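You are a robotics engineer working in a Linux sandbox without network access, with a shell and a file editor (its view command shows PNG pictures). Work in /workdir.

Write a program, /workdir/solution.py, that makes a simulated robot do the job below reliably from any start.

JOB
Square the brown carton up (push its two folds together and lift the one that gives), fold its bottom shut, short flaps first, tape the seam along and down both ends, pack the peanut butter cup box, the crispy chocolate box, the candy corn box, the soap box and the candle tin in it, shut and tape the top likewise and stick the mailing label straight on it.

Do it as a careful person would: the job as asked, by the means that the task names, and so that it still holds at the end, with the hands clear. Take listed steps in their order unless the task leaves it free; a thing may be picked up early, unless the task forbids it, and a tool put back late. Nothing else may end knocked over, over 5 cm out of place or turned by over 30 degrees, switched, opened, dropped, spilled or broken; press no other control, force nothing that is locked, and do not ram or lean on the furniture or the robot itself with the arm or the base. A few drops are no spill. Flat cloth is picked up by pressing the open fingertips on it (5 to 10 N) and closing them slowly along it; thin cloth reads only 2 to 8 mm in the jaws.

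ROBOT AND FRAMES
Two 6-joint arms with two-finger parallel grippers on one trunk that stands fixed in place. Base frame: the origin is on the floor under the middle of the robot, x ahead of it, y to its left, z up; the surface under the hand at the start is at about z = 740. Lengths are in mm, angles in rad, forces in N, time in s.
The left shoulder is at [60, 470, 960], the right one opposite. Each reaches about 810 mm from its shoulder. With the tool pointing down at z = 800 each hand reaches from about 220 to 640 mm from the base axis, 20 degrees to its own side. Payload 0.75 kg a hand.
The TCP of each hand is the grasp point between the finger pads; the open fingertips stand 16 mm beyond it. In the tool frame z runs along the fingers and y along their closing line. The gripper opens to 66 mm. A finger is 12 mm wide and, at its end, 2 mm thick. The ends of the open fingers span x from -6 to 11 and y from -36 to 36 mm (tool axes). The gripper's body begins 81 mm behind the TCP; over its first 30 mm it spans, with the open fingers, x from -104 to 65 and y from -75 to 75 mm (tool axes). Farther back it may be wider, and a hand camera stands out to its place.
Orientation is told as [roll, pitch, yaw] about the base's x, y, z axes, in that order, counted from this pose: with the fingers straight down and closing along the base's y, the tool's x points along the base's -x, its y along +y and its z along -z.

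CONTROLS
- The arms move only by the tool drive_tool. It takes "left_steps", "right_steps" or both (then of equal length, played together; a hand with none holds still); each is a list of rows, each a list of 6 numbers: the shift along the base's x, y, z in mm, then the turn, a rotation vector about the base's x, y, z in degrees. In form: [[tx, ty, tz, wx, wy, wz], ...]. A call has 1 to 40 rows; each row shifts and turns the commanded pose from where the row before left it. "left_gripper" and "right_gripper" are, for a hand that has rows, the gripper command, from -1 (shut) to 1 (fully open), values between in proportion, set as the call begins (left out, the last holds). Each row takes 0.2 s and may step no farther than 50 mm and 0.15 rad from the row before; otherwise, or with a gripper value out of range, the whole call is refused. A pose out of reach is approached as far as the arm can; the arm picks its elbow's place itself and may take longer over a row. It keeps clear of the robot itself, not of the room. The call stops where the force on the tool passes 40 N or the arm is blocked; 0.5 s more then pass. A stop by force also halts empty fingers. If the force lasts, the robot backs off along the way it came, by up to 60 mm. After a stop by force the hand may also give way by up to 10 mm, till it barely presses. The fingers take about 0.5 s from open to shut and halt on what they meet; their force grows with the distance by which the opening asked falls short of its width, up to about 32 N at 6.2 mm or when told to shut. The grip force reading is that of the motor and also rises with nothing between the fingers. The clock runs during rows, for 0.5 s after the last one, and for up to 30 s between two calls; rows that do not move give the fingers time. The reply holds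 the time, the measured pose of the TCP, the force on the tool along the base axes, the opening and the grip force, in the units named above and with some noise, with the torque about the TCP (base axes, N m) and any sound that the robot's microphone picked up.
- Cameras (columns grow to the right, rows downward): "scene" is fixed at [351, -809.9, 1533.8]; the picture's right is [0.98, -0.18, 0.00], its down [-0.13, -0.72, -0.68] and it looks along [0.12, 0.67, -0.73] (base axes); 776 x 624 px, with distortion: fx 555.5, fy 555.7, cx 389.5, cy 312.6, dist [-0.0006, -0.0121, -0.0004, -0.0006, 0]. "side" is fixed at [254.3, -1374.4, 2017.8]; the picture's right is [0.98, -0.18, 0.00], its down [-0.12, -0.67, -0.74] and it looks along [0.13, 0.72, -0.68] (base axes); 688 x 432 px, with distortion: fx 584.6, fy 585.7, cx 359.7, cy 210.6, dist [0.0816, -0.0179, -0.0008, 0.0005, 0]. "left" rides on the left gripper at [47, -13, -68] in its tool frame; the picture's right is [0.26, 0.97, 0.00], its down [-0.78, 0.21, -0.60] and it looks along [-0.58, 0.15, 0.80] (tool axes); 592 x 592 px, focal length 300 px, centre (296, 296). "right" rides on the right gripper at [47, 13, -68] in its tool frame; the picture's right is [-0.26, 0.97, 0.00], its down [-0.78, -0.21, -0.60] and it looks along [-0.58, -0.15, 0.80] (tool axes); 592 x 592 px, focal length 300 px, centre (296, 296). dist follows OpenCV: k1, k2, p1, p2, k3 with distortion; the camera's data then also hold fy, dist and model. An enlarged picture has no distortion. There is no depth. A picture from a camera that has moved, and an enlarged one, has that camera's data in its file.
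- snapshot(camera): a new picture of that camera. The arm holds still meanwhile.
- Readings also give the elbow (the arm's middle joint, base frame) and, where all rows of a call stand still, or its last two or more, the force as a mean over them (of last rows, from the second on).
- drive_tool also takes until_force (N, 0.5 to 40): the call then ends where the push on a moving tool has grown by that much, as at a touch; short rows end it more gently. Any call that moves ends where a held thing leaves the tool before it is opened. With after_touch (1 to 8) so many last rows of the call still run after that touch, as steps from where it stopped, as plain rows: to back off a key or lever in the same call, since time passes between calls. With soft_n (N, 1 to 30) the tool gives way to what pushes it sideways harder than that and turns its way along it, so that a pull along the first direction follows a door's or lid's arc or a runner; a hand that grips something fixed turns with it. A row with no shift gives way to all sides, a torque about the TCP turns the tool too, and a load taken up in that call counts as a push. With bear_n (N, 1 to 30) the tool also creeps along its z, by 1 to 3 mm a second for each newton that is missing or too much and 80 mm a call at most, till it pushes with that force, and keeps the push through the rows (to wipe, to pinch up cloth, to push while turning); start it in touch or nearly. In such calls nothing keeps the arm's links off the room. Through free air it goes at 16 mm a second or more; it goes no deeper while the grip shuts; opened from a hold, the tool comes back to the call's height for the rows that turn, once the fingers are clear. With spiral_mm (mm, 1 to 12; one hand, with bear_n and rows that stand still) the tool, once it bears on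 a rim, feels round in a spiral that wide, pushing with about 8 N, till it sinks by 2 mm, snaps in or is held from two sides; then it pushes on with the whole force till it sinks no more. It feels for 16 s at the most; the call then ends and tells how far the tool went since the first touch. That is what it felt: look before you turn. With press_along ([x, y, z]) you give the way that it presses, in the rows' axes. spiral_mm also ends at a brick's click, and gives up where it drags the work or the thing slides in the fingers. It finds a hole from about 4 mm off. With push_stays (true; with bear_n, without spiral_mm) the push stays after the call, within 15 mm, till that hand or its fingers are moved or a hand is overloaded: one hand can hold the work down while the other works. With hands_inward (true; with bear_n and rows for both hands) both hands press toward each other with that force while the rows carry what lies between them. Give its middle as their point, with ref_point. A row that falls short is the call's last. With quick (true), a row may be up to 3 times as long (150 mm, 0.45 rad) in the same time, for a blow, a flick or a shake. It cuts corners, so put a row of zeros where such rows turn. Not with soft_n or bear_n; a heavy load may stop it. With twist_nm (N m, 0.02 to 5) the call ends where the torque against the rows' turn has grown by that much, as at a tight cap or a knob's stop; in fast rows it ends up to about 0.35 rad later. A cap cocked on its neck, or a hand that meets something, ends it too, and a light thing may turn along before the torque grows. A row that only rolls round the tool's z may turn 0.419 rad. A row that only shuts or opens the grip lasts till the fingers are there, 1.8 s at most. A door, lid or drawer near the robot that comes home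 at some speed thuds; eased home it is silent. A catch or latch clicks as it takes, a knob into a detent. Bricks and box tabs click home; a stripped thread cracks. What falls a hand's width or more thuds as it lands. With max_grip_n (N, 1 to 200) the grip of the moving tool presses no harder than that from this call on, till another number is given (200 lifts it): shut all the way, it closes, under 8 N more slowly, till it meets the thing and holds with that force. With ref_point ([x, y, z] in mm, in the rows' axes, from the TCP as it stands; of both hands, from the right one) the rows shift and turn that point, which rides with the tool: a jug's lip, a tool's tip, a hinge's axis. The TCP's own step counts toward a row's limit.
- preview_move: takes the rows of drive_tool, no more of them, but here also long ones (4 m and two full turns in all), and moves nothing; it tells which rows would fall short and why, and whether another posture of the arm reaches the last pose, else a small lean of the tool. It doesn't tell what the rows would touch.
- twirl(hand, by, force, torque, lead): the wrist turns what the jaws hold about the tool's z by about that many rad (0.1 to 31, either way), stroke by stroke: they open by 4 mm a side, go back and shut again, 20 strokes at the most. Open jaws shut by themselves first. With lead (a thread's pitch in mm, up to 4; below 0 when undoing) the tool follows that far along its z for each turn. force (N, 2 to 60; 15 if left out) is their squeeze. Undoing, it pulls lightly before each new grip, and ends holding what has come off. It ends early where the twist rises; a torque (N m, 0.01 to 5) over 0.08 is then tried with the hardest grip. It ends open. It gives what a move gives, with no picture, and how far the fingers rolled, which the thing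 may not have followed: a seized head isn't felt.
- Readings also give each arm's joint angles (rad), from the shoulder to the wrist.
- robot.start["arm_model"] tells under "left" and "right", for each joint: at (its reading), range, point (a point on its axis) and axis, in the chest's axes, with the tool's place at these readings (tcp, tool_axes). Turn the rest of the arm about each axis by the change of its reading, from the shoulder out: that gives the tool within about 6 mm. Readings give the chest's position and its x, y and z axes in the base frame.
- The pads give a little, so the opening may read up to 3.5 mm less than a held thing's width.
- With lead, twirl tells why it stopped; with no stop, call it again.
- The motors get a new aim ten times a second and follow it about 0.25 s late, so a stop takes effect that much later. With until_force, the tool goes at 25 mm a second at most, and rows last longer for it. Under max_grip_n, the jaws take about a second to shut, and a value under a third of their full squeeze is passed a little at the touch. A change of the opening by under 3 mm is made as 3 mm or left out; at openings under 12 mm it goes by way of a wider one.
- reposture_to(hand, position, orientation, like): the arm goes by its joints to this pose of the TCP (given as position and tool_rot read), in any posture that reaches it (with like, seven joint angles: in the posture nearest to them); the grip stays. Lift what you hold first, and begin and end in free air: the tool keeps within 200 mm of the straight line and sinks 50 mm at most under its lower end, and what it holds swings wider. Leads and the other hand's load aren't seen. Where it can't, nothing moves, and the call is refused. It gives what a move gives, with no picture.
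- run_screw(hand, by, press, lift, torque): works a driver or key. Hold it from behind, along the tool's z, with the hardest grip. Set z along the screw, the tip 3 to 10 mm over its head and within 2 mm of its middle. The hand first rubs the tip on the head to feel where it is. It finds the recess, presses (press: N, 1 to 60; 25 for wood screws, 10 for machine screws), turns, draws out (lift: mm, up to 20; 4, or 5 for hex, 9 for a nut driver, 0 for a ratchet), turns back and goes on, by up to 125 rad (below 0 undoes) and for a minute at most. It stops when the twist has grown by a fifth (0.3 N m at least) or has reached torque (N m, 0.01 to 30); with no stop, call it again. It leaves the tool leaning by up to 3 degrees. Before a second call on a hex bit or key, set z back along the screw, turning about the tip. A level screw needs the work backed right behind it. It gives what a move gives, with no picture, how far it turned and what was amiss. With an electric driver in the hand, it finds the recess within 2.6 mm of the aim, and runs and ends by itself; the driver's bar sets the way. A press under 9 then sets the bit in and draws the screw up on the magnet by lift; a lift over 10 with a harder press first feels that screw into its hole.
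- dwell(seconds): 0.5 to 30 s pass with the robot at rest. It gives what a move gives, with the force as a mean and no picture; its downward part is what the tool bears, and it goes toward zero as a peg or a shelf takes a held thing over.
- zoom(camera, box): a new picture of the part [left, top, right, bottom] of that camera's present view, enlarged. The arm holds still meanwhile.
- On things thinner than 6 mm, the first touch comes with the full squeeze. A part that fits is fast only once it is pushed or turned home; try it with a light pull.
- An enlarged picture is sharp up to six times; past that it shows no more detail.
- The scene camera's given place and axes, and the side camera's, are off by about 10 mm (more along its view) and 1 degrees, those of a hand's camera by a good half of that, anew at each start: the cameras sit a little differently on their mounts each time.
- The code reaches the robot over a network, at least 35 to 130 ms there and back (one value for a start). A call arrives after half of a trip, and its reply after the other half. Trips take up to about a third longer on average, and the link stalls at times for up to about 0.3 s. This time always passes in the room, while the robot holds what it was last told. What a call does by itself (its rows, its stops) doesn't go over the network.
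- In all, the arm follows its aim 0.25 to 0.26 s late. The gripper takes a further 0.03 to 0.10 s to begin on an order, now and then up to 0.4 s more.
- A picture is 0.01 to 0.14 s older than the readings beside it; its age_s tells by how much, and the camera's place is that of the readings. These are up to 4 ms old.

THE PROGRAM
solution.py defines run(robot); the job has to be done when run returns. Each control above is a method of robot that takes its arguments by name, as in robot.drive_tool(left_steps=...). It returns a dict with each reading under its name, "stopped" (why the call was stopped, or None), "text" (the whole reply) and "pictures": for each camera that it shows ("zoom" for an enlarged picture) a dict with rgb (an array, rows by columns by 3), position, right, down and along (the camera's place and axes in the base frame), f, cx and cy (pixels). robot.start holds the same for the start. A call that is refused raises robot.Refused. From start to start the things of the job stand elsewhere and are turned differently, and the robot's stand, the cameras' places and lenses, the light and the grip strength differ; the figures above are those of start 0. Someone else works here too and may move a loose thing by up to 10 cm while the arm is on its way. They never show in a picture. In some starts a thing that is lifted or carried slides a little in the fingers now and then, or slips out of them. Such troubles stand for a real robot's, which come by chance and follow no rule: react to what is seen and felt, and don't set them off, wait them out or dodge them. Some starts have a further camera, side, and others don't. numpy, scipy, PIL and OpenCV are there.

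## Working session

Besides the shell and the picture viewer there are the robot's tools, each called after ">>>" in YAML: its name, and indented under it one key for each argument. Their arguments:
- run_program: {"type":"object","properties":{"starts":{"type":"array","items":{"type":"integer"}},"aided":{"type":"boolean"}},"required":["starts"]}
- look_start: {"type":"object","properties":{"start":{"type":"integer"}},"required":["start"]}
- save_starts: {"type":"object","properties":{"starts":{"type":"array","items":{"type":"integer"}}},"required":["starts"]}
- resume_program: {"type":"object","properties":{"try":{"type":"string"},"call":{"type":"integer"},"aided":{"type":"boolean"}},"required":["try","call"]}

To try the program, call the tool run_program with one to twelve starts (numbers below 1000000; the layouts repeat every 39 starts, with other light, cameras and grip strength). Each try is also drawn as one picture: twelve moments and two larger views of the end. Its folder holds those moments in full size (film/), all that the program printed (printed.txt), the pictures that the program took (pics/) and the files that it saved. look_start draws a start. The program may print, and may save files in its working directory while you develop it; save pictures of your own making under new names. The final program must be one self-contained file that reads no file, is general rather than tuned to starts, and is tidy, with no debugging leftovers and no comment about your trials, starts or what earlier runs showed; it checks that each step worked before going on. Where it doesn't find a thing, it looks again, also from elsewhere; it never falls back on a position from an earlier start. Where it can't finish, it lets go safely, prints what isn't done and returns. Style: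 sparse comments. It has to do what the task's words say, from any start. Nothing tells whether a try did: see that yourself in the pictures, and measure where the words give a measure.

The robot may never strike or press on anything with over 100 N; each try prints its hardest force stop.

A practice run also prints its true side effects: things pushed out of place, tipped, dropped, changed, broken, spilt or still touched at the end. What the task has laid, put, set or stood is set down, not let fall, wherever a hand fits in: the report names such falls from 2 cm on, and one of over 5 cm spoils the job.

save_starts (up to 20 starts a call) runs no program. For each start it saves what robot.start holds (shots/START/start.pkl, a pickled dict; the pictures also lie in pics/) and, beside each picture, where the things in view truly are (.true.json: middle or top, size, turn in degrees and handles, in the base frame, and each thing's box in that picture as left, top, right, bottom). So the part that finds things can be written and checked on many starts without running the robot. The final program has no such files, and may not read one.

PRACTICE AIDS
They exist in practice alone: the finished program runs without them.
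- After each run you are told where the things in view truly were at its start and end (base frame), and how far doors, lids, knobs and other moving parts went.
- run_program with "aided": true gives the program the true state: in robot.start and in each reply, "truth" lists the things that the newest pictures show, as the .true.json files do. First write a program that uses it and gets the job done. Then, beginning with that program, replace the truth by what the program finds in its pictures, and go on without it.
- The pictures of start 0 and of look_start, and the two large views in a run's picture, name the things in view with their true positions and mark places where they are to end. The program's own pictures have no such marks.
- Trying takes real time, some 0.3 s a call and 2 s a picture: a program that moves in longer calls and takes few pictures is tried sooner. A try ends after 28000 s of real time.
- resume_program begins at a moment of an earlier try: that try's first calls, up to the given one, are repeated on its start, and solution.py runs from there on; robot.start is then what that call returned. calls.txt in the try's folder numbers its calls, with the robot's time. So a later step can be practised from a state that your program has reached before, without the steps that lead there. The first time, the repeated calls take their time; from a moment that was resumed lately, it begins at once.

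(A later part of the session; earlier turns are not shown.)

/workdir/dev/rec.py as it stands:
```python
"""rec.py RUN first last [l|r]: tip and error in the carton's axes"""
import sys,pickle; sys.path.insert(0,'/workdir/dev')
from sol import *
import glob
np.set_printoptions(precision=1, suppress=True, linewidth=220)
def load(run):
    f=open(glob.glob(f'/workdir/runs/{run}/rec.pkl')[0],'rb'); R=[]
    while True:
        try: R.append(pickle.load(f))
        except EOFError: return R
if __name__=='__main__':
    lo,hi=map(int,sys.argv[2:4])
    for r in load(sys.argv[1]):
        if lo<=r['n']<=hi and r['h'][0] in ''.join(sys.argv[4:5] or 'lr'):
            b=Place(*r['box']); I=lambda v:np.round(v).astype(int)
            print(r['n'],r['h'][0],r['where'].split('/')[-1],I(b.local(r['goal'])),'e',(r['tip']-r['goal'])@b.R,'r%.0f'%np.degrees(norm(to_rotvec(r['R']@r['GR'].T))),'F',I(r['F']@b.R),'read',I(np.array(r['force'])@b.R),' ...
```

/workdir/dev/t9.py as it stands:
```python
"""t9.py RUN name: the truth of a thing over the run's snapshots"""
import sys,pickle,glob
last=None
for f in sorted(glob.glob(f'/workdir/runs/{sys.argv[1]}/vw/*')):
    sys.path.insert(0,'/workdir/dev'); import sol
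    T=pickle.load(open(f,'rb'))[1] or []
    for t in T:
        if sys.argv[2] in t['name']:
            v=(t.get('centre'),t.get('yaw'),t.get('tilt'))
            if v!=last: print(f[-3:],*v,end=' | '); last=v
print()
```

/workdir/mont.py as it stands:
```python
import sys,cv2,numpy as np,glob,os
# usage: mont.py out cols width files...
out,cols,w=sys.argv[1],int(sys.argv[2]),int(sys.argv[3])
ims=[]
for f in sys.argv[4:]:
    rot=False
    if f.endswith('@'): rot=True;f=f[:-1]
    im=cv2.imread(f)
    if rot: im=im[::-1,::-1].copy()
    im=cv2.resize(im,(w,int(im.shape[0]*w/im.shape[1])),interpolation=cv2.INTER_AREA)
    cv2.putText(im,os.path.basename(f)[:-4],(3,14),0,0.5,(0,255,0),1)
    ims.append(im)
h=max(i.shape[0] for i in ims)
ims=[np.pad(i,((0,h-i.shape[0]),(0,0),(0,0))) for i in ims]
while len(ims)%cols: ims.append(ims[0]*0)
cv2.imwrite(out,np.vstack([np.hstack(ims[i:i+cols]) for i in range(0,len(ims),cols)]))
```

```bash
cd /workdir && sed -n 283,345p src/f_job.py; cat src/b_rig.py
```

```text
        self.wait(10)
        self.move(both(lambda h, angle: on_long_flap(h, box, rim, angle, 6, t=t), steps(90, 40, 10)))
        self.inspect()

    # ------------------------------------------------------------ taping

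    def spot_gun(self):
        self.bench.gun = found(self.look(['right']), gun_model(), self.bench.gun, 130, 45, 'tape gun')
        return self.bench.gun

    def reach_for_gun(self):
        """Comes down over the handle, looking from two heights; tells whether it can be taken where it lies."""
        if self.attempt:
            self.bench.gun = self.seek('right', 'tape gun', gun_model(), self.bench.gun, 90, 180)
        if self.bench.room_to_take(self.bench.gun, self.gun_home):
            self.swing({'right': Grasp().lying(self.bench.gun, 150)}, right_gripper=1)
            gun = self.spot_gun()
            for _ in range(3):
                if self.bench.room_to_take(gun, self.gun_home):
                    self.move({'right': Grasp().lying(gun, 60)})
                    self.settle(['right'])
                    if gun.near(gun := self.spot_gun(), 8, 4):
                        return True
        return False

    def slide_gun_home(self):
        """Takes the gun's handle from straight above and draws it back to its place, the head sliding."""
        self.rise(['right'])
        self.approach({'right': on_handle(self.bench.gun, 75)}, right_gripper=1)
        gun, home = self.spot_gun(), self.gun_home
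        self.move({'right': [on_handle(gun, 75), on_handle(gun)]}, speed=8, right_gripper=0.5)
        self.grip(['right'], 0, 5, max_grip_n=200)
        self.move({'right': [on_handle(gun.toward(home, share), 10) for share in (0, 0.5, 1)] + [on_handle(home, 2)]},
                  speed=6, turn=2)
        self.bench.gun = home
        self.grip(['right'], 50, 3)
        self.rise(['right'])

    def take_gun(self):
        if not self.reach_for_gun():
            self.slide_gun_home()
            if not self.reach_for_gun():
                raise Trouble('there is no room to take the tape gun')
        right, plain, gun = self.arms['right'], Grasp(), self.bench.gun
        self.move({'right': plain.lying(gun, 40)}, speed=12, right_gripper=0.5)
        self.move({'right': plain.lying(gun, 10)}, speed=8)
        self.settle(['right'])
        self.move({'right': plain.lying(gun)}, speed=4)
        self.grip(['right'], 0, 5, max_grip_n=200)
        if not 17 < right.opening < 31:
            raise Trouble('the handle of the tape gun is not in the hand')
        self.grasp = Grasp(4)
        right.loads = self.grasp.loads
        self.move({'right': [plain.lying(gun, above) for above in (25, 60, 100, 150)]}, speed=10)

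    def return_gun(self):
        right, grasp, plain, home, top = self.arms['right'], self.grasp, Grasp(), self.gun_home, self.rim + SKIN
        t, z = self.box.local(right.goal.at(grasp.roller))[1:]
        seated = right.point is not TIP
        if seated:
            way = [(t + 12 * np.sign(t), z + 18, np.interp(t, [-136, 136], [-10, 35]))]
            self.move({'right': grasp.rolling(self.box, *way[0])}, speed=6)
            self.withdraw('left')


# ---------------------------------------------------------------- motion

class Arm:
    """Turns true poses into commands, allowing for the joints' offsets, softness and friction."""

    def __init__(self, hand, reply):
        self.hand = hand
        self.true = Calibration(hand)
        self.point, self.loads = TIP, []
        self.read(reply)
        self.restart()

    def read(self, reply):
        self.angles = np.delete(reply[self.hand + '_joint angles'], 2)
        self.opening = reply[self.hand + '_opening']
        self.reading = Pose(reply[self.hand + '_position'],
                            Rotation.from_euler('xyz', reply[self.hand + '_tool_rot']).as_matrix() @ DOWN)

    def restart(self):
        self.sent, self.goal, self.q = self.reading, self.pose, self.angles + self.true.offsets
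        self.lead, self.trim, self.adrift = np.zeros(6), ZERO, True

    def recalibrate(self, true):
        self.q, self.true = self.q + true.offsets - self.true.offsets, true
        self.goal = true.forward(self.q)

    @property
    def pose(self):
        return self.true.forward(self.angles + self.true.offsets)

    @property
    def tip(self):
        return self.pose.at(self.point)

    @property
    def error(self):
        return self.goal.at(self.point) - self.tip

    def command(self, goal, q):
        """The push is cut down where a joint would give so far that the arm counts as blocked."""
        for share in steps(1, 0.5, 0.04):
            give = deflection(self.hand, q, self.loads + [(-share * goal.F, self.point)])
            ahead = self.lead * (FRICTION + GEAR_LOSS * np.abs(give)) - give
            if np.abs(ahead[:5]).max() < 0.105:
                break
        return forward(self.hand, q + ahead - self.true.offsets)

    def check(self, path):
        q = self.q
        for goal in path:
            q = self.true.inverse(goal, q)
            if joint_room(q) < -0.05 or stretch(self.hand, goal) > REACH + 30:
                raise Trouble(f'the {self.hand} hand cannot reach {goal.p.round()}')

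    def row(self, goal):
        q = self.true.inverse(goal + self.trim, self.q)
        self.lead = np.where(np.abs(q - self.q) > 0.0015, np.sign(q - self.q), self.lead)
        self.goal, self.q = goal, q
        command = self.command(goal, q)
        row = np.r_[command.p - self.sent.p, np.degrees(to_rotvec(command.R @ self.sent.R.T))]
        row /= max(1, norm(row[:3]) / 49.5, norm(row[3:]) / 8.5)
        row = np.r_[row[:3].round(1), row[3:].round(2)]
        self.sent = Pose(self.sent.p + row[:3], from_rotvec(np.radians(row[3:])) @ self.sent.R)
        return row.tolist()

    def between(self, a, b, share):
        R = from_rotvec(to_rotvec(b.R @ a.R.T) * share) @ a.R
        start = a.at(self.point)
        return placed(start + (b.at(self.point) - start) * share, R, a.F + (b.F - a.F) * share, self.point)


def by_hand(make):
    return {h: make(h) for h in HANDS}


class Rig:
    def __init__(self, robot):
        self.robot = robot
        self.arms = by_hand(lambda h: Arm(h, robot.start))
        self.heard = ''

    def call(self, control, **arguments):
        try:
            reply = getattr(self.robot, control)(**arguments)
        except self.robot.Refused as refusal:
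            self.halt(refusal)
        if control != 'snapshot':
            for h, arm in self.arms.items():
                arm.read(reply)
                arm.adrift |= f'{h} hand out of reach' in reply['text']
            self.heard += reply.get('heard') or ''
        return reply

    def halt(self, reason):
        for arm in self.arms.values():
            arm.restart()
        raise Trouble(str(reason))

    def drive(self, paths, **options):
        rows = {h + '_steps': [self.arms[h].row(goal) for goal in path] for h, path in paths.items()}
        if stopped := self.call('drive_tool', **rows, **options)['stopped']:
            self.halt(stopped)

    def move(self, ways, speed=28, turn=6, **options):
        """Straight lines through the poses given for each hand; speed and turn are per row."""
        ways = {h: [self.arms[h].goal] + (way if isinstance(way, list) else [way]) for h, way in ways.items()}
        paths = {h: [] for h in ways}
        for i in range(1, max(map(len, ways.values()))):
            legs = {h: (way[min(i, len(way)) - 1], way[min(i, len(way) - 1)]) for h, way in ways.items()}
            count = int(np.ceil(max(max(norm(b.p - a.p) / speed, norm(b.F - a.F) / 2.5, 0.1,
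                                        np.degrees(norm(to_rotvec(b.R @ a.R.T))) / turn) for a, b in legs.values())))
            for h, leg in legs.items():
                paths[h] += [self.arms[h].between(*leg, (k + 1) / count) for k in range(count)]
        for h, path in paths.items():
            self.arms[h].check(path)
        for i in range(0, max(map(len, paths.values())), 40):
            self.drive({h: path[i:i + 40] for h, path in paths.items()}, **options)

    def swing(self, goals, turn=7.5, arch=0, **options):
        """A move by the joints into the usual wrist posture, lifted where the fingertips would dip."""
        turns = {h: self.arms[h].true.inverse(goal) - self.arms[h].q for h, goal in goals.items()}
        shares = steps(0, 1, 0.08 / (np.abs(list(turns.values())).max() + 1e-6))[1:]

        def on_way(h, share):
            arm = self.arms[h]
            pose = arm.true.forward(arm.q + share * turns[h])
            dip = min(arm.goal.at(TIP)[2], goals[h].at(TIP)[2]) - pose.at(TIP)[2]
            return pose + (max(0, dip) + arch * sin(180 * share)) * Z
        for h in goals:
            self.arms[h].trim = ZERO
        self.move({h: [on_way(h, share) for share in shares] for h in goals}, 42, turn, **options)

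    def reposture(self, hand, goal):
        """A move by the robot's own planner; after it, the commanded pose is known exactly."""
        arm = self.arms[hand]
        q = arm.true.inverse(goal)
        arm.lead, arm.trim = np.zeros(6), ZERO
        command = arm.command(goal, q)
        position, angles = command.p.round(1), Rotation.from_matrix(command.R @ DOWN).as_euler('xyz').round(4)
        reply = self.call('reposture_to', hand=hand, position=position.tolist(), orientation=angles.tolist(),
                          like=np.insert(q - arm.true.offsets, 2, 0).round(3).tolist())
        if reply['stopped']:
            self.halt(reply['stopped'])
        arm.goal, arm.q, arm.adrift = goal, arm.true.inverse(goal, arm.angles), False
        arm.sent = Pose(position, Rotation.from_euler('xyz', angles).as_matrix() @ DOWN)

    def correct(self, hand, axes=np.eye(3), gain=0.7):
        """Takes a part of the present error along the given axes into the coming rows."""
        arm, axes = self.arms[hand], np.reshape(axes, (-1, 3))
        arm.trim = np.clip(arm.trim + gain * axes.T @ (axes @ arm.error), -20, 20)

    def settle(self, hands, tolerance=2.0, axes=np.eye(3)):
        for _ in range(3):
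            off = [h for h in hands if norm(np.reshape(axes, (-1, 3)) @ self.arms[h].error) > tolerance]
            if not off:
                return
            for h in off:
                self.correct(h, axes)
            self.drive({h: [self.arms[h].goal] for h in off})

    def grip(self, hands, opening, rows=2, **options):
        orders = {h + '_gripper': min(1.0, opening / 33 - 1) for h in hands}
        self.drive({h: [self.arms[h].goal] * rows for h in hands}, **orders, **options)

    def wait(self, seconds):
        self.call('dwell', seconds=seconds)
```

```bash
cd /workdir && cat src/c1_things.py src/e2_finding.py src/e_plan.py
```

```text
# ---------------------------------------------------------------- the things

TABLE, BOARD = 740, 746
PLATFORM_EDGE, PLATFORM_TOP = 182, 833
TOOL_BOARD, TREAT_BOARD = (165, 140), (160, 100)
HALF_N, HALF_T, HALF_DEPTH, SKIN, FLAP = 86.5, 121.5, 50.5, 2, 86
HALF_FLAT, HALF_OPEN = 205, 137
FOOTPRINT = (HALF_N + SKIN, HALF_T + SKIN)
RIM = {'bottom up': 927, 'upright': 843}
HEIGHT = {'flat': 760, 'tube': 917, 'bottom up': 1013, 'on its side': 917, 'upright': 929}
LYING_Z = 828.5
GUN_Z, ROLLER, ROLL, ROLL_AT = 775, 12.5, 54, vec(-105, 59.5, 0)
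LABEL, LABEL_Z = (114, 76), 821

Treat = collections.namedtuple('Treat', 'name length width height colour n t base offset lean')
TREATS = [Treat('peanut butter cup box', 110, 52, 28, 'teal', -33, 32, 0, 0, 0),
          Treat('crispy chocolate box', 105, 50, 26, 'green', 33, 42, 0, 0, 0),
          Treat('candy corn box', 85, 50, 30, 'yellow', 33, 42, 26, 0, 0),
          Treat('soap box', 75, 50, 30, 'purple', -33, 70, 28, 17, 0),
          Treat('candle tin', 54, 54, 36, 'orange', -33, 0, 28, 0, 8)]


class Place:
    """A spot on the table with a heading. The carton's axes are n (across the seam), t (along it) and z."""

    def __init__(self, x, y, yaw):
        self.c, self.yaw, self.R = vec(x, y, 0), yaw, rot(Z, yaw)
        self.n, self.t = self.R[:, 0], self.R[:, 1]

    def __repr__(self):
        return f'({self.c[0]:.1f}, {self.c[1]:.1f}) turned {self.yaw:.1f}'

    @property
    def values(self):
        return vec(*self.c[:2], self.yaw)

    def at(self, n=0, t=0, z=0):
        return self.c + self.R @ vec(n, t, z)

    def world(self, points):
        return self.c + points @ self.R.T

    def local(self, points):
        return (points - self.c) @ self.R

    def moved(self, n=0, t=0, turn=0):
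        return Place(*self.at(n, t)[:2], self.yaw + turn)

    def toward(self, other, share):
        return Place(*(self.values + (other.values - self.values) * share))

    def near(self, other, distance, turn):
        return norm(self.c - other.c) <= distance and abs(wrap(self.yaw - other.yaw)) <= turn

    def tip(self, p, R, F=ZERO, point=TIP):
        return placed(self.at(*p), self.R @ R, self.R @ F, point)

    def corners(self, half):
        return self.world(vec([1, 1, 0], [-1, 1, 0], [-1, -1, 0], [1, -1, 0]) * vec(*half, 0))

    def gap(self, half, points):
        """How far the points lie outside the rectangle that is centred here; below zero inside."""
        d = np.abs(self.local(points)[..., :2]) - half
        return norm(np.maximum(d, 0), axis=-1) + np.minimum(d.max(-1), 0)


def apart(a, half_a, b, half_b):
    """The gap between two rectangles."""
    return max((np.abs(p.local(q.at())[:2]) - half_p - np.abs(p.R.T @ q.R)[:2, :2] @ half_q).max()
               for p, half_p, q, half_q in ((a, half_a, b, half_b), (b, half_b, a, half_a)))


# ---------------------------------------------------------------- finding things

Carton = collections.namedtuple('Carton', 'place shape slant angles')
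SHAPES = ['flat', 'tube', 'bottom up', 'on its side', 'upright']


def flap_angles(short, long):
    return {flap: short if flap[0] == 'short' else long for flap in FLAPS}


def found(views, model, guess, reach, turn, name, least=0.36):
    place = search(views, model, guess, reach, turn)
    if min(support(views, part, place) for part in [model, *model.parts]) < least:
        raise Trouble(f'the {name} is not to be seen')
    return place


def things_in(views):
    """The model and the place of each thing on the table."""
    things = {}

    def find(name, hands, model, guess, reach, turn, least=0.36):
        shown = [view for view in views if view.hand in hands]
        things[name] = model, found(shown, model, guess, reach, turn, name, least)
        return things[name][1]
    find('carton', HANDS, carton_model('flat', 2, flap_angles(0, 0)), Place(480, 0, 0), 220, 42, 0.26)
    treats = [find(treat.name, ['left'], treat_model(treat, BOARD), Place(520, 400, 0), 330, treat_turn(treat))
              for treat in TREATS]
    find('treat board', ['left'], board_model(TREAT_BOARD), Place(*np.mean([p.c[:2] for p in treats], 0), 0), 100, 90, 0.3)
    gun = find('tape gun', ['right'], gun_model(), Place(620, -380, 0), 260, 50)
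    find('label', ['right'], label_model(), Place(500, -450, 0), 260, 50)
    find('tool board', ['right'], board_model(TOOL_BOARD), gun.moved(-140), 100, 20, 0.3)
    return things


def fitted_carton(views, guess, reach, turn, kinds):
    """The carton near the guess that fits best, and the share of it that the pictures bear out."""
    place, shape, slant, angles = guess.place, guess.shape, guess.slant, dict(guess.angles)
    place = search(views, carton_model(shape, slant, angles), place, reach, turn)
    slants = {'flat': [2, 4, 6], 'tube': slant + np.arange(-10, 11, 2.5)}.get(shape, [88, 90, 92])
    for blur, step in ((2.5, 3), (1, 1.5)):
        for flap in [flap for flap in FLAPS if flap[0] in kinds]:
            angles[flap] = best_value(views, lambda angle: carton_model(shape, slant, {**angles, flap: angle}), place,
                                      steps(-3, 102, step), blur)
        models = {s: carton_model(shape, s, angles) for s in slants}
        fits = {s: search(views, model, place, 12, 3) for s, model in models.items()}
        slant = max(fits, key=lambda s: merit(views, models[s], fits[s].values, 1)[0])
        place = fits[slant]
    return Carton(place, shape, slant, angles), support(views, models[slant], place)


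def carton_in(views, expected, before, kinds):
    """The carton as expected or, failing that, in another shape that it can have come to; kinds are the flaps to measure."""
    carton, share = fitted_carton(views, expected, 50, 16, kinds)
    if share < 0.3:
        others = [expected, before]
        if before.shape in ('flat', 'tube'):
            others += [Carton(expected.place, 'tube' if slant > 8 else 'flat', slant, flap_angles(0, 0))
                       for slant in (4, 18, 36, 54, 72)]
        carton, share = max((fitted_carton(views, other, 150, 45, kinds * (other.shape in RIM)) for other in others),
                            key=lambda fit: fit[1])
    return carton if share > 0.25 else None


def grasp_in(views, tool):
    def grasp(turn, x, z):
        return Grasp(0.6 * turn, vec(x, 0, z))
    values, share = best_pose(views, held_gun_model(), lambda *values: grasp(*values).gun(tool), vec(14, 5, 4))
    if share < 0.3:
        raise Trouble('the tape gun does not sit in the hand as it should')
    return grasp(*values)


def hold_in(views, tool):
    """The tool's pose in the axes of the label that it holds."""
    def label(x, y, turn, droop=0):
        bent = placed(vec(-30, 0, 0), rot(Y, 0.8 * droop), point=-30 * X)
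        return tool @ ON_LABEL.reverse @ Pose(vec(x, y, 0), rot(Z, turn)) @ bent
    values, share = best_pose(views, stuck_label_model(0), label, vec(6, 5, 0, 14))
    if share < 0.35:
        raise Trouble('the label is not in the hand')
    return label(*values[:3]).reverse @ tool


def bare_spots(views, box, top):
    """How many spots along the seam and down its two ends show no tape."""
    spots = [(Z, t, top) for t in range(-110, 111, 20)]
    spots += [(s * Y, s * (HALF_T + SKIN), top - drop) for s in (1, -1) for drop in (12, 30, 48)]

    def redness(view, outward, t, z):
        points = box.world(vec([[-10, t, z], [0, t, z], [10, t, z]]))
        facing = unit(view.eye.p - points[0, 1]) @ box.R @ outward > 0.25
        return facing * np.median(sample(view.tints, view.project(points) / 2)[..., 0])
    return sum(max(redness(view, *spot) for view in views) < 0.24 for spot in spots)


# ---------------------------------------------------------------- where to work

def best_place(wishes, start):
    """The place near the given one at which the wishes, each above zero where unmet, are met best."""
    def misfit(x):
        return norm(np.r_[np.maximum(wishes(Place(*x)), 0), 0.04 * (x - start.values) * (1, 1, 3)])
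    x = start.values
    for size in (30, 12):
        simplex = x + size * vec([0, 0, 0], [1, 0, 0], [0, 1, 0], [0, 0, 0.25])
        x = minimize(misfit, x, method='Nelder-Mead', options=dict(initial_simplex=simplex, xatol=1, fatol=0.2)).x
    return Place(*x)


def strains(poses):
    return [strain(h, pose) for h in HANDS for pose in poses[h]]


def pinch_style(spot, depth):
    return easiest(lambda style: max(strain(h, pinching(h, spot, depth, style, 90, 12)) for h in HANDS), PINCHES)


def tape_track(top):
    """Up the first end, along the seam and down the other end: the roller's t and z, the handle's lean, the rips heard."""
    wall, z = HALF_T + SKIN + ROLLER, top + ROLLER
    return ([(-wall, top - drop, lean, rips) for rips, (drop, lean) in enumerate([(46, -7), (29, -6), (10, -3)], 1)],
            [(t, z, np.interp(t, [-106, -55, 114], [4, 15, 36]), (t + 132) // 20)
             for t in (-106, -83, -55, -20, 15, 50, 80, 114)],
            [(wall, top - drop, lean, rips) for rips, (drop, lean) in enumerate([(12, 46), (31, 48), (48, 48)], 1)])


class Bench:
    """What is known of the table and of the things on it."""

    def __init__(self, edge, boards, gun, label, treats):
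        self.edge, self.boards, self.gun, self.label, self.treats = edge, boards, gun, label, treats

    def treat_outlines(self, but=None):
        return [(place, (t.length / 2, t.width / 2)) for t, place in self.treats.items() if t is not but]

    def crowding(self, place, half, overhang, margin=12):
        corners = place.corners(half)
        others = self.boards + self.treat_outlines() + [(self.gun.moved(-141, 50), (153, 62))]
        return [2 * excess for excess in [-overhang - self.edge.local(corners)[:, 0].min(),
                                          max(margin - apart(place, half, *other) for other in others)]]

    def room_to_stand(self, box, overhang):
        corners = box.corners(FOOTPRINT)
        return self.crowding(box, FOOTPRINT, overhang) + [2 * (PLATFORM_EDGE + 8 - corners[:, 0].min()),
                                                          (-8 - self.edge.local(corners)[:, 0].min()) / 10]

    def room_to_pinch(self, box, depth, spot):
        style = pinch_style(spot, depth)
        corners = box.corners((HALF_DEPTH + FLAP, HALF_T))
        return [PLATFORM_EDGE + 8 - corners[:, 0].min()] + strains(
            both(lambda h, out: pinching(h, box, depth, style, out=out), (0, 62)))

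    def room_to_fold(self, box, rim):
        return (strains(both(lambda h, angle: on_short_flap(h, box, rim, angle), (0, 150)))
                + strains(both(lambda h, angle: on_long_flap(h, box, rim, angle), (0,)))
                + strains(both(lambda h, out: caging(h, box, rim, out), (0,))))

    def room_to_set_down(self, box, depth):
        style = pinch_style(box, depth)
        return strains(both(lambda h, out: pinching(h, box, depth, style, 90, 12, out), (0,)))

    def middle(self, yaw=0):
        return Place(385, 0, yaw)

    def dragged(self, flat, spot):
        """Where the carton is pushed to while its walls rise, so that there is room to pinch it then."""
        shift = np.clip(flat.at(0, 85)[1] - spot.c[1], 105, 170)
        lack = max(self.room_to_pinch(flat.moved(0, 85 - shift), HALF_DEPTH + FLAP, spot))
        return flat.moved(np.interp(lack, [-30, 0, 90], [0, 30, 90]), -shift)

    def spot_for_flat(self, flat, spot):
        def wishes(flat):
            end, fingers = self.dragged(flat, spot), (50, HALF_FLAT + 24)
            return (self.crowding(flat, (HALF_OPEN, HALF_FLAT), 70, 3) + self.crowding(flat, fingers, 70, 0)
                    + [2 * (ROLL - flat.moved(0, -HALF_FLAT - 30).gap((52, 30), self.gun.at(*ROLL_AT)))]
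                    + [max(-apart(place, (42, HALF_FLAT + hand), *other) for other in self.treat_outlines())
                       for place, hand in ((flat, 88), (flat.toward(end, 0.8), 124), (end, 130))]
                    + [(flat.at(0, HALF_FLAT * side)[0] - 425) / 2 for side in (1, -1)]
                    + [strain('left', backing(flat, 2)), strain('left', backing(end, 90))]
                    + [strain('right', raising(flat, 2)), strain('right', raising(end, 137))]
                    + self.room_to_pinch(end.moved(0, 85), HALF_DEPTH + FLAP, spot))
        if max(wishes(flat)) <= 4:
            return flat
        return best_place(wishes, Place(405, flat.c[1], 0))

    def spot_for_bottom(self):
        return best_place(lambda box: self.room_to_stand(box, 30) + self.room_to_fold(box, RIM['bottom up'])
                          + self.room_to_set_down(box, HALF_DEPTH + FLAP), self.middle())

    def spot_for_taping(self, now, rim):
        grasp, (first_end, seam, second_end) = Grasp(10), tape_track(rim + SKIN)
        track = [(-148, *first_end[0][1:]), seam[0], seam[2], (144, *second_end[0][1:]), second_end[-1]]

        def wishes(box):
            return (self.room_to_stand(box, 65) + self.room_to_stand(now.toward(box, 0.6), 80)
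                    + [1.5 * (strain('right', grasp.rolling(box, *point[:3]), grasp.loads) + 10) for point in track]
                    + [strain('left', straddling(box, rim)), strain('left', steadying(box, rim))]
                    + strains(both(lambda h, out: caging(h, box, rim, out), (0,))))
        return best_place(wishes, self.middle(54))

    def spot_for_lying(self, spot):
        def wishes(box):
            return (self.crowding(box, (HALF_DEPTH + SKIN, HALF_T), 10) + self.crowding(box.moved(-43), (94, 124), 110)
                    + self.room_to_pinch(box, HALF_DEPTH + SKIN, spot)
                    + strains(both(lambda h, out: clamping(h, box, 90, out=out), (0,))))
        return best_place(wishes, Place(max(425, spot.c[0]), spot.c[1], 0))

    def spot_for_packing(self):
        def wishes(box):
            return (self.room_to_stand(box, 45) + self.room_to_fold(box, RIM['upright'])
                    + self.room_to_set_down(box, HALF_DEPTH + SKIN)
                    + [strain('left', stowing(treat, box, 42, 940)) for treat in TREATS[:2]]
                    + [122 - min(box.gap(FOOTPRINT, place.at()) for place in self.treats.values())])
        return best_place(wishes, self.middle())

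    def spot_for_treat(self, treat, lean, box):
        """A free and level place within easy reach of the left hand."""
        def cost(place):
            half = (treat.length / 2 + 5, 62)
            own = (treat.length / 2, treat.width / 2)
            return max([5 - self.edge.local(place.corners(own))[:, 0].min(), 40 - apart(place, half, box, FOOTPRINT)]
                       + [-apart(place, half, *other) for other in self.treat_outlines(but=treat)]
                       + [min(4 - apart(place, own, *board), 4 + board[0].gap(board[1], place.corners(own)).max())
                          for board in self.boards]
                       + [strain('left', holding(treat, place.at(z=BOARD), place.R, a)) / 2 for a in (lean, treat.lean)])
        start = self.treats[treat]
        places = [Place(x, y, bearing(SHOULDER['left'] - vec(x, y, 0)) - 25)
                  for x in range(300, 630, 15) for y in range(200, 620, 15)
                  if norm(SHOULDER['left'][:2] - (x, y)) < 570]
        return easiest(cost, sorted(places, key=lambda place: norm(place.c - start.c)))

    def room_to_take(self, gun, home):
        """Whether the hand gets to the gun's handle without meeting the label's feeder or the robot."""
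        pose, usual = Grasp().lying(gun), Grasp().lying(home)
        points = pose.p + FINGERS @ pose.R.T
        return (self.label.moved(14).gap((71, 60), points).min() > 4
                and strain('right', pose) < max(0, strain('right', usual)) + 10)

    def level(self, place):
        return BOARD if any(board.gap(half, place.at()) < 0 for board, half in self.boards) else TABLE
```

```bash
cd /workdir && cat src/d_paths.py; ./py dev/t9.py 110_start120 "tape gun" | tail -12; ls runs/110_start120; sed -n 138,146p runs/110_start120/calls.txt | cut -c1-400
```

```text
# ---------------------------------------------------------------- poses

GRIPPER_BODY = vec([65, 12, -96], [65, -12, -96], [25, 75, -100], [25, -75, -100], [-113, 0, -140], [35, 0, -200])
FINGERS = vec([4, 27, 16], [4, -27, 16], [24, 45, -38], [24, -45, -38], [-27, 51, -55], [-27, -51, -55])


def leaning(heading, lean, roll=0):
    """Fingers down, the wrist leaning toward a heading; unrolled, the hand's camera is on the low side."""
    return rot(Z, heading) @ rot(Y, lean) @ FORWARD @ rot(Z, roll)


def bearing(v):
    return np.degrees(np.arctan2(v[1], v[0]))


def strain(hand, pose, loads=()):
    """Above zero, the pose is near the end of what the arm can do; roughly in mm."""
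    q, body = inverse(hand, pose), pose.p + GRIPPER_BODY @ pose.R.T
    return max(stretch(hand, pose) - 575, 200 * (0.15 - joint_room(q)), 100 * (0.3 - q[4]),
               400 * (shoulder_moment(hand, q, loads) - 1.47),
               PLATFORM_EDGE + 6 - body[body[:, 2] < PLATFORM_TOP + 6, 0].min(initial=1000))


def easiest(cost, choices):
    """The first choice that costs nothing, else the cheapest."""
    costs = []
    for choice in choices:
        costs.append(cost(choice))
        if costs[-1] <= 0:
            return choice
    return choices[int(np.argmin(costs))]


def reachable(hand, make, choices):
    return make(easiest(lambda choice: strain(hand, make(choice)), choices))


def both(make, values):
    return by_hand(lambda h: [make(h, value) for value in values])


def raised(hand, pose, z):
    """The pose lifted till the fingertips are at z, and drawn toward the shoulder where that is out of reach."""
    pose = Pose(pose.p + max(0, z - pose.at(TIP)[2]) * Z, pose.R)
    inward = (SHOULDER[hand] - pose.at(-WRIST * Z)) * (1, 1, 0)
    return pose + 1.15 * max(0, stretch(hand, pose) - 580) * unit(inward)


def watching(hand, target, heading, distance, height):
    """The pose that shows a target in the part of the picture that the fingers leave free."""
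    R = leaning(heading + 5 * SIDE[hand], np.degrees(np.arctan2(distance, height - target[2])) - 13)
    return placed(vec(*target[:2], height) + distance * rot(Z, heading) @ X, R, point=MOUNT_AT[hand])


def lookout(hand, place, top, turn=0):
    heading = bearing(SHOULDER[hand] - place.at()) + (turn - 12) * SIDE[hand]
    target, height = place.at(z=(TABLE + top) / 2), max(1060, top + 165)
    return reachable(hand, lambda distance: watching(hand, target, heading, distance, height), (250, 275, 300, 325))


def facing_end(hand, box, top):
    """The pose that shows the end wall on this hand's side."""
    target = box.at(0, HALF_T * SIDE[hand], top - 15)
    return watching(hand, target, box.yaw + (70 if hand == 'left' else -140), 190, top + 135)


STATIONS = [(400, 330, 1010, 0, 0, 0), (380, 510, 1020, 5, -5, 12), (420, 400, 960, -28, 12, -35),
            (430, 190, 970, -25, -18, -10), (350, 260, 1050, 18, -10, -55), (470, 250, 950, 10, 15, 25),
            (400, 150, 1030, -35, -5, -60)]


def station(hand, index, attempt=0):
    """Poses that show the whole table from differing postures; they are others at each attempt."""
    x, y, z, about_x, about_y, about_z = STATIONS[index] + attempt * vec(0, 15, 12, 3, -4, 0) * (-1) ** (index + attempt)
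    s = SIDE[hand]
    return Pose(vec(x, s * y, z), rot(Z, s * about_z) @ from_rotvec(np.radians([s * about_x, about_y, 0])) @ DOWN)


SQUEEZE = [10, 20, 40, 60, 90, 115], [16, 11, 8, 7, 4.5, 1]


def on_flat(hand, flat, above=0, force=0):
    return flat.tip((0, 110 * SIDE[hand], 752 + above), leaning(90 * SIDE[hand], 33), -force * Z)


def backing(flat, angle, gap=0, above=0, force=1):
    """The shut left fingers at the fold that stays on the table, while the walls stand at that angle."""
    push = -np.interp(angle, *SQUEEZE) * Y + np.interp(angle, [14, 28], [1, 0]) * vec(0, 2.5, -4)
    return flat.tip((0, HALF_FLAT + 3 * sin(angle) + gap, np.interp(angle, [20, 31, 60, 90], [742, 745, 749, 752]) + above),
                    rot(X, -np.interp(angle, [40, 85], [30, 46])) @ DOWN, force * push, vec(4, -2, 16))


def raising(flat, angle, gap=0, above=0, force=1):
    """One right fingertip in the hinge of the fold that gives, the other one over the upper wall."""
    def make(angle, roll):
        p = -4, -36 - 170 * cos(angle) - gap, 741.5 + 170 * sin(angle) + above
        down = np.interp(angle, [10, 26, 45, 80, 90, 135], [0, 1.5, 3.5, 5, 10, 9])
        R = rot(X, np.interp(angle, [80, 137], [9, roll])) @ rot(Y, -np.interp(angle, [10, 62], [0, 28])) @ DOWN
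        return flat.tip(p, R, force * (np.interp(angle, *SQUEEZE) * Y - down * Z), vec(8, -33, 16))
    return make(angle, easiest(lambda roll: strain('right', make(137, roll)), range(9, 34, 4)) if angle > 80 else 9)


PINCHES = [(26, 25, 0), (21, 25, 0), (16, 25, 0), (11, 25, 0), (7, 25, 0), (7, 12, 4), (7, 0, 8)]


def pinching(hand, box, depth, style, angle=0, lift=0, out=0):
    """On the near short flaps of the lying carton, tipped up by that angle; it reaches depth beyond its middle."""
    tilt, height, splay = style
    tilt = 25 if out and not angle else tilt
    R, bend = box.R @ rot(Y, angle), rot(Z, -splay * SIDE[hand] * angle / 90)
    centre = box.at(z=TABLE + depth * sin(angle) + (HALF_N + SKIN) * cos(angle) + lift)
    axes = R @ bend @ leaning(180, 90 - tilt)
    return placed(centre + R @ (vec(-47, HALF_T * SIDE[hand], height) - 36 * bend @ X) - out * axes[:, 2], axes)


def clamping(hand, box, angle=0, lift=0, out=0, force=0):
    """On the end walls of the carton that stands bottom up, tipped away from the robot by that angle."""
    s, R = SIDE[hand], box.R @ rot(Y, angle)
    centre = box.at(z=TABLE + (HALF_DEPTH + FLAP) * cos(angle) + (HALF_N + SKIN) * sin(angle) + lift)
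    return placed(centre + R @ vec(-55, s * (HALF_T + SKIN + out), 9), R @ leaning(90 * s, 90), R @ (-s * force * Y))


def on_short_flap(hand, box, rim, angle, out=0):
    s, radius = SIDE[hand], 52
    normal = vec(0, s * cos(angle), sin(angle))
    p = vec(0, s * (HALF_T - radius * sin(angle)), rim - 4 + radius * cos(angle)) + (4 + out) * normal
    force = 0 if out else np.interp(angle, [0, 15, 90, 150], [0, 1.5, 3, 3.5])
    return box.tip(p, leaning(90 * s, min(45, 154 - angle), 180), -force * normal)


def bracing(box, rim, angle, out=0, gap=8, side=0):
    """One left finger on the short flap, the other one outside the far long wall."""
    pose = on_short_flap('left', box, rim, angle, out)
    return placed(pose.at(TIP) + (HALF_N + SKIN - 33 + gap) * box.n, box.R @ leaning(90, 62), pose.F - side * box.n)


def flap_force(angle):
    return np.interp(angle, [0, 8, 90], [0, 3.5, 4])


def on_long_flap(hand, box, rim, angle, out=0, press=0, t=0, side=0):
    s = SIDE[hand]

    def make(heading, angle):
        normal, radius = vec(s * cos(angle), 0, sin(angle)), 68 - angle / 12
        p = vec(s * (HALF_N - radius * sin(angle)), t, rim + radius * cos(angle)) + (3 + out) * normal
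        force = 0 if out else press + flap_force(angle)
        return box.tip(p, leaning(heading, 47), -force * normal - s * side * X)
    headings = range(70, 125, 5) if hand == 'left' else range(-150, -180, -5)
    return make(easiest(lambda heading: max(strain(hand, make(heading, a)) for a in (0, 90)), headings), angle)


def caging(hand, box, rim, out=0, above=0):
    """The open fingers on either side of the corner that is nearest to the hand's shoulder."""
    s = SIDE[hand]

    def make(choice):
        angle, lean = choice
        middle = vec(HALF_N + SKIN - 33 * sin(angle), HALF_T + SKIN - 33 * cos(angle))
        p = s * (middle + (out + 6) * vec(cos(angle), sin(angle)))
        return box.tip((*p, rim - 20 + above), leaning(angle + 90 - 90 * s, lean))
    return reachable(hand, make, [(45, 15), (50, 22), (55, 29), (60, 36), (65, 43), (68, 50)])


def straddling(box, rim, above=0, force=0):
    return box.tip((0, 70, rim + SKIN + above), leaning(90, 30), -force * Z)


def steadying(box, rim, above=0, force=0):
    def make(choice):
        return box.tip((60, choice[0], rim + SKIN + above), leaning(choice[1], 40), -force * Z)
    return reachable('left', make, [(0, 15), (0, 30), (10, 40), (20, 45)])


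class Grasp:
    """Where the tape gun is in the right hand: its roller and its axes, in tool axes."""
    ON_HANDLE = Pose(vec(-184, 33, -9), rot(Y, -38) @ DOWN @ rot(Z, 180))

    def __init__(self, pivot=0, slide=ZERO, twist=0):
        self.pivot, self.slide = pivot, slide
        self.R = rot(Y, -pivot) @ self.ON_HANDLE.R.T @ rot(Z, twist)
        self.roller = slide - self.R @ self.ON_HANDLE.p
        self.loads = [(-4.5 * Z, self.roller + self.R @ vec(-112, 45, 0))]

    def gun(self, tool):
        return tool @ Pose(self.roller, self.R)

    def rolling(self, box, t, z, lean, force=ZERO):
        """The roller in the seam's plane, the handle leaning ahead."""
        gun = rot(X, -lean) @ np.column_stack([-Z, -Y, -X])
        return box.tip((0, t, z), gun @ self.R.T, force, self.roller)

    def lying(self, gun, above=0):
        """The gun on its side; the hand is canted round the handle, which keeps the wrist from straightening."""
        def make(cant, lift=0):
            handle = self.ON_HANDLE.p
            return gun.tip(handle + (GUN_Z + lift) * Z, rot(X, -cant) @ self.R.T, point=self.roller + self.R @ handle)
        cant = easiest(lambda cant: 3.52 - inverse('right', make(cant))[3] % (2 * np.pi), range(0, 18, 2))
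        return make(cant + 0.15 * min(above, 180), above + 0.3 * cant)


def on_handle(gun, above=0):
    return gun.tip((-225, 33, GUN_Z - 18 + above), DOWN)


def holding(treat, base, R, lean):
    """On a treat whose underside has its middle at base."""
    return placed(base + R @ vec(-treat.offset, 0, treat.height - 16), R @ leaning(0, lean))


def picking(treat, place, level):
    """The pose that takes the treat, and its lean; that is more than the treat's own where it lies far off."""
    inward = bearing(SHOULDER['left'] - place.at())
    heading = inward + wrap(place.yaw - inward, 180) * (treat.length > treat.width)

    def make(lean):
        return holding(treat, place.at(z=level), rot(Z, 120 + wrap(heading - 120, 180) if lean == treat.lean else heading), lean)
    lean = easiest(lambda lean: strain('left', make(lean)) + (-8 if lean == treat.lean else 8), [treat.lean, *range(13, 54, 4)])
    return make(lean), lean


def stowing(treat, box, t, z):
    """The treat is rolled, so that the gripper's body stays in the middle of the opening."""
    s, roll = np.sign(treat.n), 18
    base = box.at(treat.n + 2 * s, t, z + treat.width / 2 * sin(roll))
    return holding(treat, base, box.R @ rot(Y, -roll * s) @ rot(Z, 90), treat.lean)


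ON_LABEL = placed(vec(-40, 0, 0), rot(Z, -40) @ aim(X, x=Y))


def holding_label(place, z, back=0, rise=0, hold=ON_LABEL):
    """The label's near third between the fingertips, bent up by 30 degrees; place and z are those of the flat label."""
    return place.tip((-40 - back, 0, z + 12 + rise), rot(Y, 30), point=-40 * X) @ hold


def patting(place, z, along, above=0, force=0):
    def make(lean, above=20, force=0):
        return place.tip((along, 0, z + above), leaning(0, lean), -force * Z)
    return make(easiest(lambda lean: strain('left', make(lean)), range(30, 51, 4)), above, force)
004 [471.0, -277.0, 775.0] 2.0 0 | 131 [582.0, -152.0, 1039.0] -115.0 87 | 
calls.txt
film
film.png
log.txt
pics
printed.txt
rec.pkl
solution.py
st
vw
138 320.8 s drive_tool
139 321.8 s drive_tool
140 323.3 s drive_tool
141 324.9 s drive_tool
142 327.6 s drive_tool
143 328.4 s drive_tool
144 330.0 s drive_tool
145 331.7 s drive_tool
146 332.7 s drive_tool
```

```bash
cd /workdir && ./sm 110 | cut -c1-200 | head -50; ./py dev/pv.py 110_start129 | tail -8 | cut -c1-600
```

```text
=== 117 L0
 [125] tape gun moved[0.4 2.6] 1 s0.93 err[2.4 2.9] 1.0 grasp 9.6 [5. 0. 2.] bare 2 PRINT the tape does not cover the seam and both ends r r r r r r r rr r rr r r S -- tape the bottom #1 @216 t=455 [2
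=== 120 L3
 [72] tube [419.9 -20. 1.6] d[-4.3 -5.2] 1 sl92 s0.52 ERR[-3.7 1.8] -1.3 wall92 grasp 0.3 [ 5.5 0. -0.5] STOP 142 tape/run_tape/roll stopped in row 8 (right hand): the held thing left the tool PRINT s
=== 124 L7
 grasp -0.6 [ 3. 0. -1.5] r r r r r r rr rr rr r rr r r r S [383] tape gun moved[0.4 0.7] 0 s0.91 err[3. 2.3] 0.6 grasp -0.6 [5. 0. 1.] r r r r r r rr r rr r rr r r r S END DONE @493 t=1007
=== 127 L10
 grasp 10.8 [3. 0. 2.] r r r r r r rr rr rr r rr r r S grasp 11.4 [-1.5 0. 0.5] r r r Srr r r r r r rr r rr r r r SrS END DONE @533 t=1101
=== 129 L12
 [104] tape gun moved[0.6 1.3] 0 s0.92 err[2.5 3.1] 0.6 grasp 9.9 [ 4. 0. -0.5] r r r r r r rr r rr r rr r r r S [395] tape gun moved[0.8 1.8] 0 s0.93 err[3.5 3.6] 0.8 grasp 11.1 [3.5 0. 3. ] PRINT no
=== 137 L20
 grasp 10.5 [2.5 0. 2. ] r r r r r rr rr r r r rr r r r S [243] peanut bu moved[-0.7 0.1] 1 s0.70 err[-4.1 1.1] 0.9 [394] tape gun moved[0.8 1. ] 0 s0.93 err[3.7 0.7] 0.4 grasp 10.5 [3. 0. 3.5] r r r 
=== 151 L34
 grasp 5.7 [3. 0. 1.] r r r r r r rr r rr r rr r r r S [226] peanut bu moved[-1.7 3.7] 0 s0.70 err[-4.2 -0.7] 0.7 STOP 317 pack/stow stopped in row 6 (left hand): the held thing left the tool PRINT st
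=== 153 L36
 grasp -0.6 [1. 0. 0.5] r r r r r r rr rr r r rr r r r S grasp 0.0 [2. 0. 0.5] r r r r r r rr rr rr r rr r r SrS END DONE @523 t=1112
[4, 5, 7, 8, 10, 11, 13, 14, 16, 17, 19, 20, 22, 23, 26, 27, 35, 36, 57, 58, 69, 70, 78, 79, 89, 90, 99, 100, 102, 104, 112, 113, 172, 173, 175, 176, 184, 185, 195, 196, 207, 208, 210, 217, 229, 244, 248, 249, 251, 255, 270, 274, 275, 277, 282, 299, 303, 304, 306, 311, 325, 329, 330, 332, 337, 349, 353, 354, 362, 363, 380, 381, 390, 391, 393, 395, 403, 404, 446, 447, 456, 457, 459, 461, 463, 471, 472, 528, 529, 531, 532, 534, 543, 544, 560, 561, 571, 572]
```

```bash
cd /workdir && ./py dev/rec.py 110_start129 405 432 r | cut -c1-140; ./py dev/rec.py 110_start151 308 330 l | cut -c1-140; ./py dev/t9.py 110_start151 "candle tin"
```

```text
408 r face_wall [   0 -147  799] e [-2.8  3.1 -3.8] r1 F [0 0 0] read [ 1  0 -2] o22 
409 r face_wall [   0 -147  799] e [-0.4 -0.7  1.1] r1 F [0 0 0] read [-5  3 -4] o22 
410 r roll [   0 -139  799] e [-0.5 -0.4 -1.8] r1 F [0 0 0] read [ 8 -5 -5] o22 
411 r roll [   0 -136  799] e [ 4.7 14.8  0.5] r2 F [0 5 0] read [ 7 -9 -5] o23 rip
412 r roll [   0 -136  816] e [0.2 7.9 3.8] r3 F [0 5 0] read [-5  0 -6] o24 
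413 r roll [   0 -136  818] e [0.3 3.5 4.2] r4 F [0 6 0] read [-3 -4 -4] o24 
414 r roll [   0 -136  820] e [-0.   4.6  3.8] r4 F [0 8 0] read [-3 -6 -4] o26 
415 r roll [   0 -136  835] e [-0.6  7.8 -6.5] r2 F [0 5 0] read [  7 -10  -5] o26 
416 r roll [   0 -136  837] e [-1.8  8.3 -1.4] r1 F [0 6 0] read [ 1 -7 -7] o26 
417 r roll [   0 -136  839] e [ 1.3 13.3  1.3] r2 F [0 8 0] read [-6 -4 -6] o27 
418 r roll [   0 -139  870] e [-0.3 -0.6 -5.3] r1 F [0 0 0] read [ 6 -3 -4] o22 
419 r roll [   0 -108  868] e [ 0.3 -1.2 -4.2] r1 F [0 0 0] read [ 8 -3 -4] o22 
420 r roll [   0 -106  858] e [ 0.7 -5.9  1.3] r1 F [ 0  0 -9] read [ 6 -2  8] o22 
421 r roll [   0 -104  858] e [ 0.4 -5.2  1.8] r0 F [  0   0 -10] read [ 6 -3  9] o22 
422 r roll [   0 -102  858] e [-0.1 -7.6  2.3] r1 F [  0   0 -12] read [ 5 -3 12] o22 
423 r roll [  0 -83 858] e [ -0.8 -13.2   2.2] r1 F [ 0  0 -9] read [ 4 -3  7] o22 
424 r roll [  0 -81 858] e [ -1.  -13.6   1.6] r1 F [  0   0 -10] read [ 3 -3 10] o22 
425 r roll [  0 -79 858] e [ -0.7 -15.1   2.3] r2 F [  0   0 -12] read [ 2 -2 10] o22 
426 r roll [  0 -55 858] e [  0.8 -12.1   2.5] r1 F [ 0  0 -9] read [ 4 -1  6] o22 
427 r roll [  0 -53 858] e [  0.  -13.1   2.8] r1 F [  0   0 -10] read [ 4 -1  9] o22 
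428 r roll [  0 -51 858] e [ -1.4 -12.7   1. ] r2 F [  0   0 -12] read [ 2 -2 10] o22 
429 r return_gun [  0 -63 876] e [ 0.7 -3.5 -1.8] r0 F [0 0 0] read [-7  2 -6] o22 
432 r return_gun [   0 -110  895] e [ 2.7 -4.3  2.3] r0 F [0 0 0] read [-3  0 -4] o22 snap
308 l seek [-16 477 949] e [-1.7 -1.  -1.5] r0 F [0 0 0] read [4 0 0] o66 
310 l pick [-16 477 949] e [-1.7 -0.4 -1.5] r0 F [0 0 0] read [3 0 0] o66 
311 l pick [ 37 460 860] e [ 0.4  0.4 -0.3] r0 F [0 0 0] read [-3  0  0] o66 
312 l pick [ 37 460 808] e [-0.5 -0.2  0.3] r1 F [0 0 0] read [ 1 -1  2] o66 
314 l pick [ 37 460 766] e [-0.8 -0.3  0.1] r1 F [0 0 0] read [1 0 2] o66 
315 l pick [ 37 460 766] e [-2.1 -0.7 -1.5] r1 F [0 0 0] read [1 0 3] o52 
316 l pick [ 37 460 821] e [-0.4  0.1 -2.4] r1 F [0 0 0] read [ 0  0 -4] o52 
317 l stow [ 37 460 975] e [  0.7   0.  -24.4] r1 F [0 0 0] read [ 0  0 -3] o32 
318 l let_go [ 38 460 951] e [0.4 0.  0.6] r0 F [0 0 0] read [ 0  1 -1] o7 
319 l let_go [ 38 460 951] e [0.4 0.  1.3] r0 F [0 0 0] read [2 0 0] o66 
320 l let_go [ 34 460 985] e [ 2.4 -0.5  4.6] r1 F [0 0 0] read [ 1  0 -3] o66 
321 l rise [ 34 460 985] e [ 2.5 -0.5  5.2] r1 F [0 0 0] read [ 1  0 -3] o66 
322 l rise [ 34 460 985] e [ 2.5 -0.5  5.2] r1 F [0 0 0] read [ 1  0 -2] o66 
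323 l inspect [ -45  166 1045] e [ 1.7 -3.   5.3] r1 F [0 0 0] read [ 2 -1 -1] o66 
328 l seek [-14 477 949] e [-1.5  0.4 -1.3] r1 F [0 0 0] read [3 0 0] o66 
330 l pick [-14 477 949] e [-1.9  0.5 -1.4] r1 F [0 0 0] read [3 0 0] o66 
004 [397.0, 484.0, 764.0] -100.0 0 | 326 [404.0, 493.0, 764.0] -98.0 0 | 346 [340.0, 20.0, 791.0] 172.0 3 | 359 [339.0, 21.0, 791.0] 171.0 3 | 375 [337.0, 21.0, 791.0] 172.0 3 | 384 [359.0, -24.0, 791.0] -127.0 3 | 452 [360.0, -24.0, 791.0] -127.0 3 | 484 [360.0, -25.0, 791.0] -127.0 3 | 495 [361.0, -25.0, 791.0] -127.0 3 | 
```

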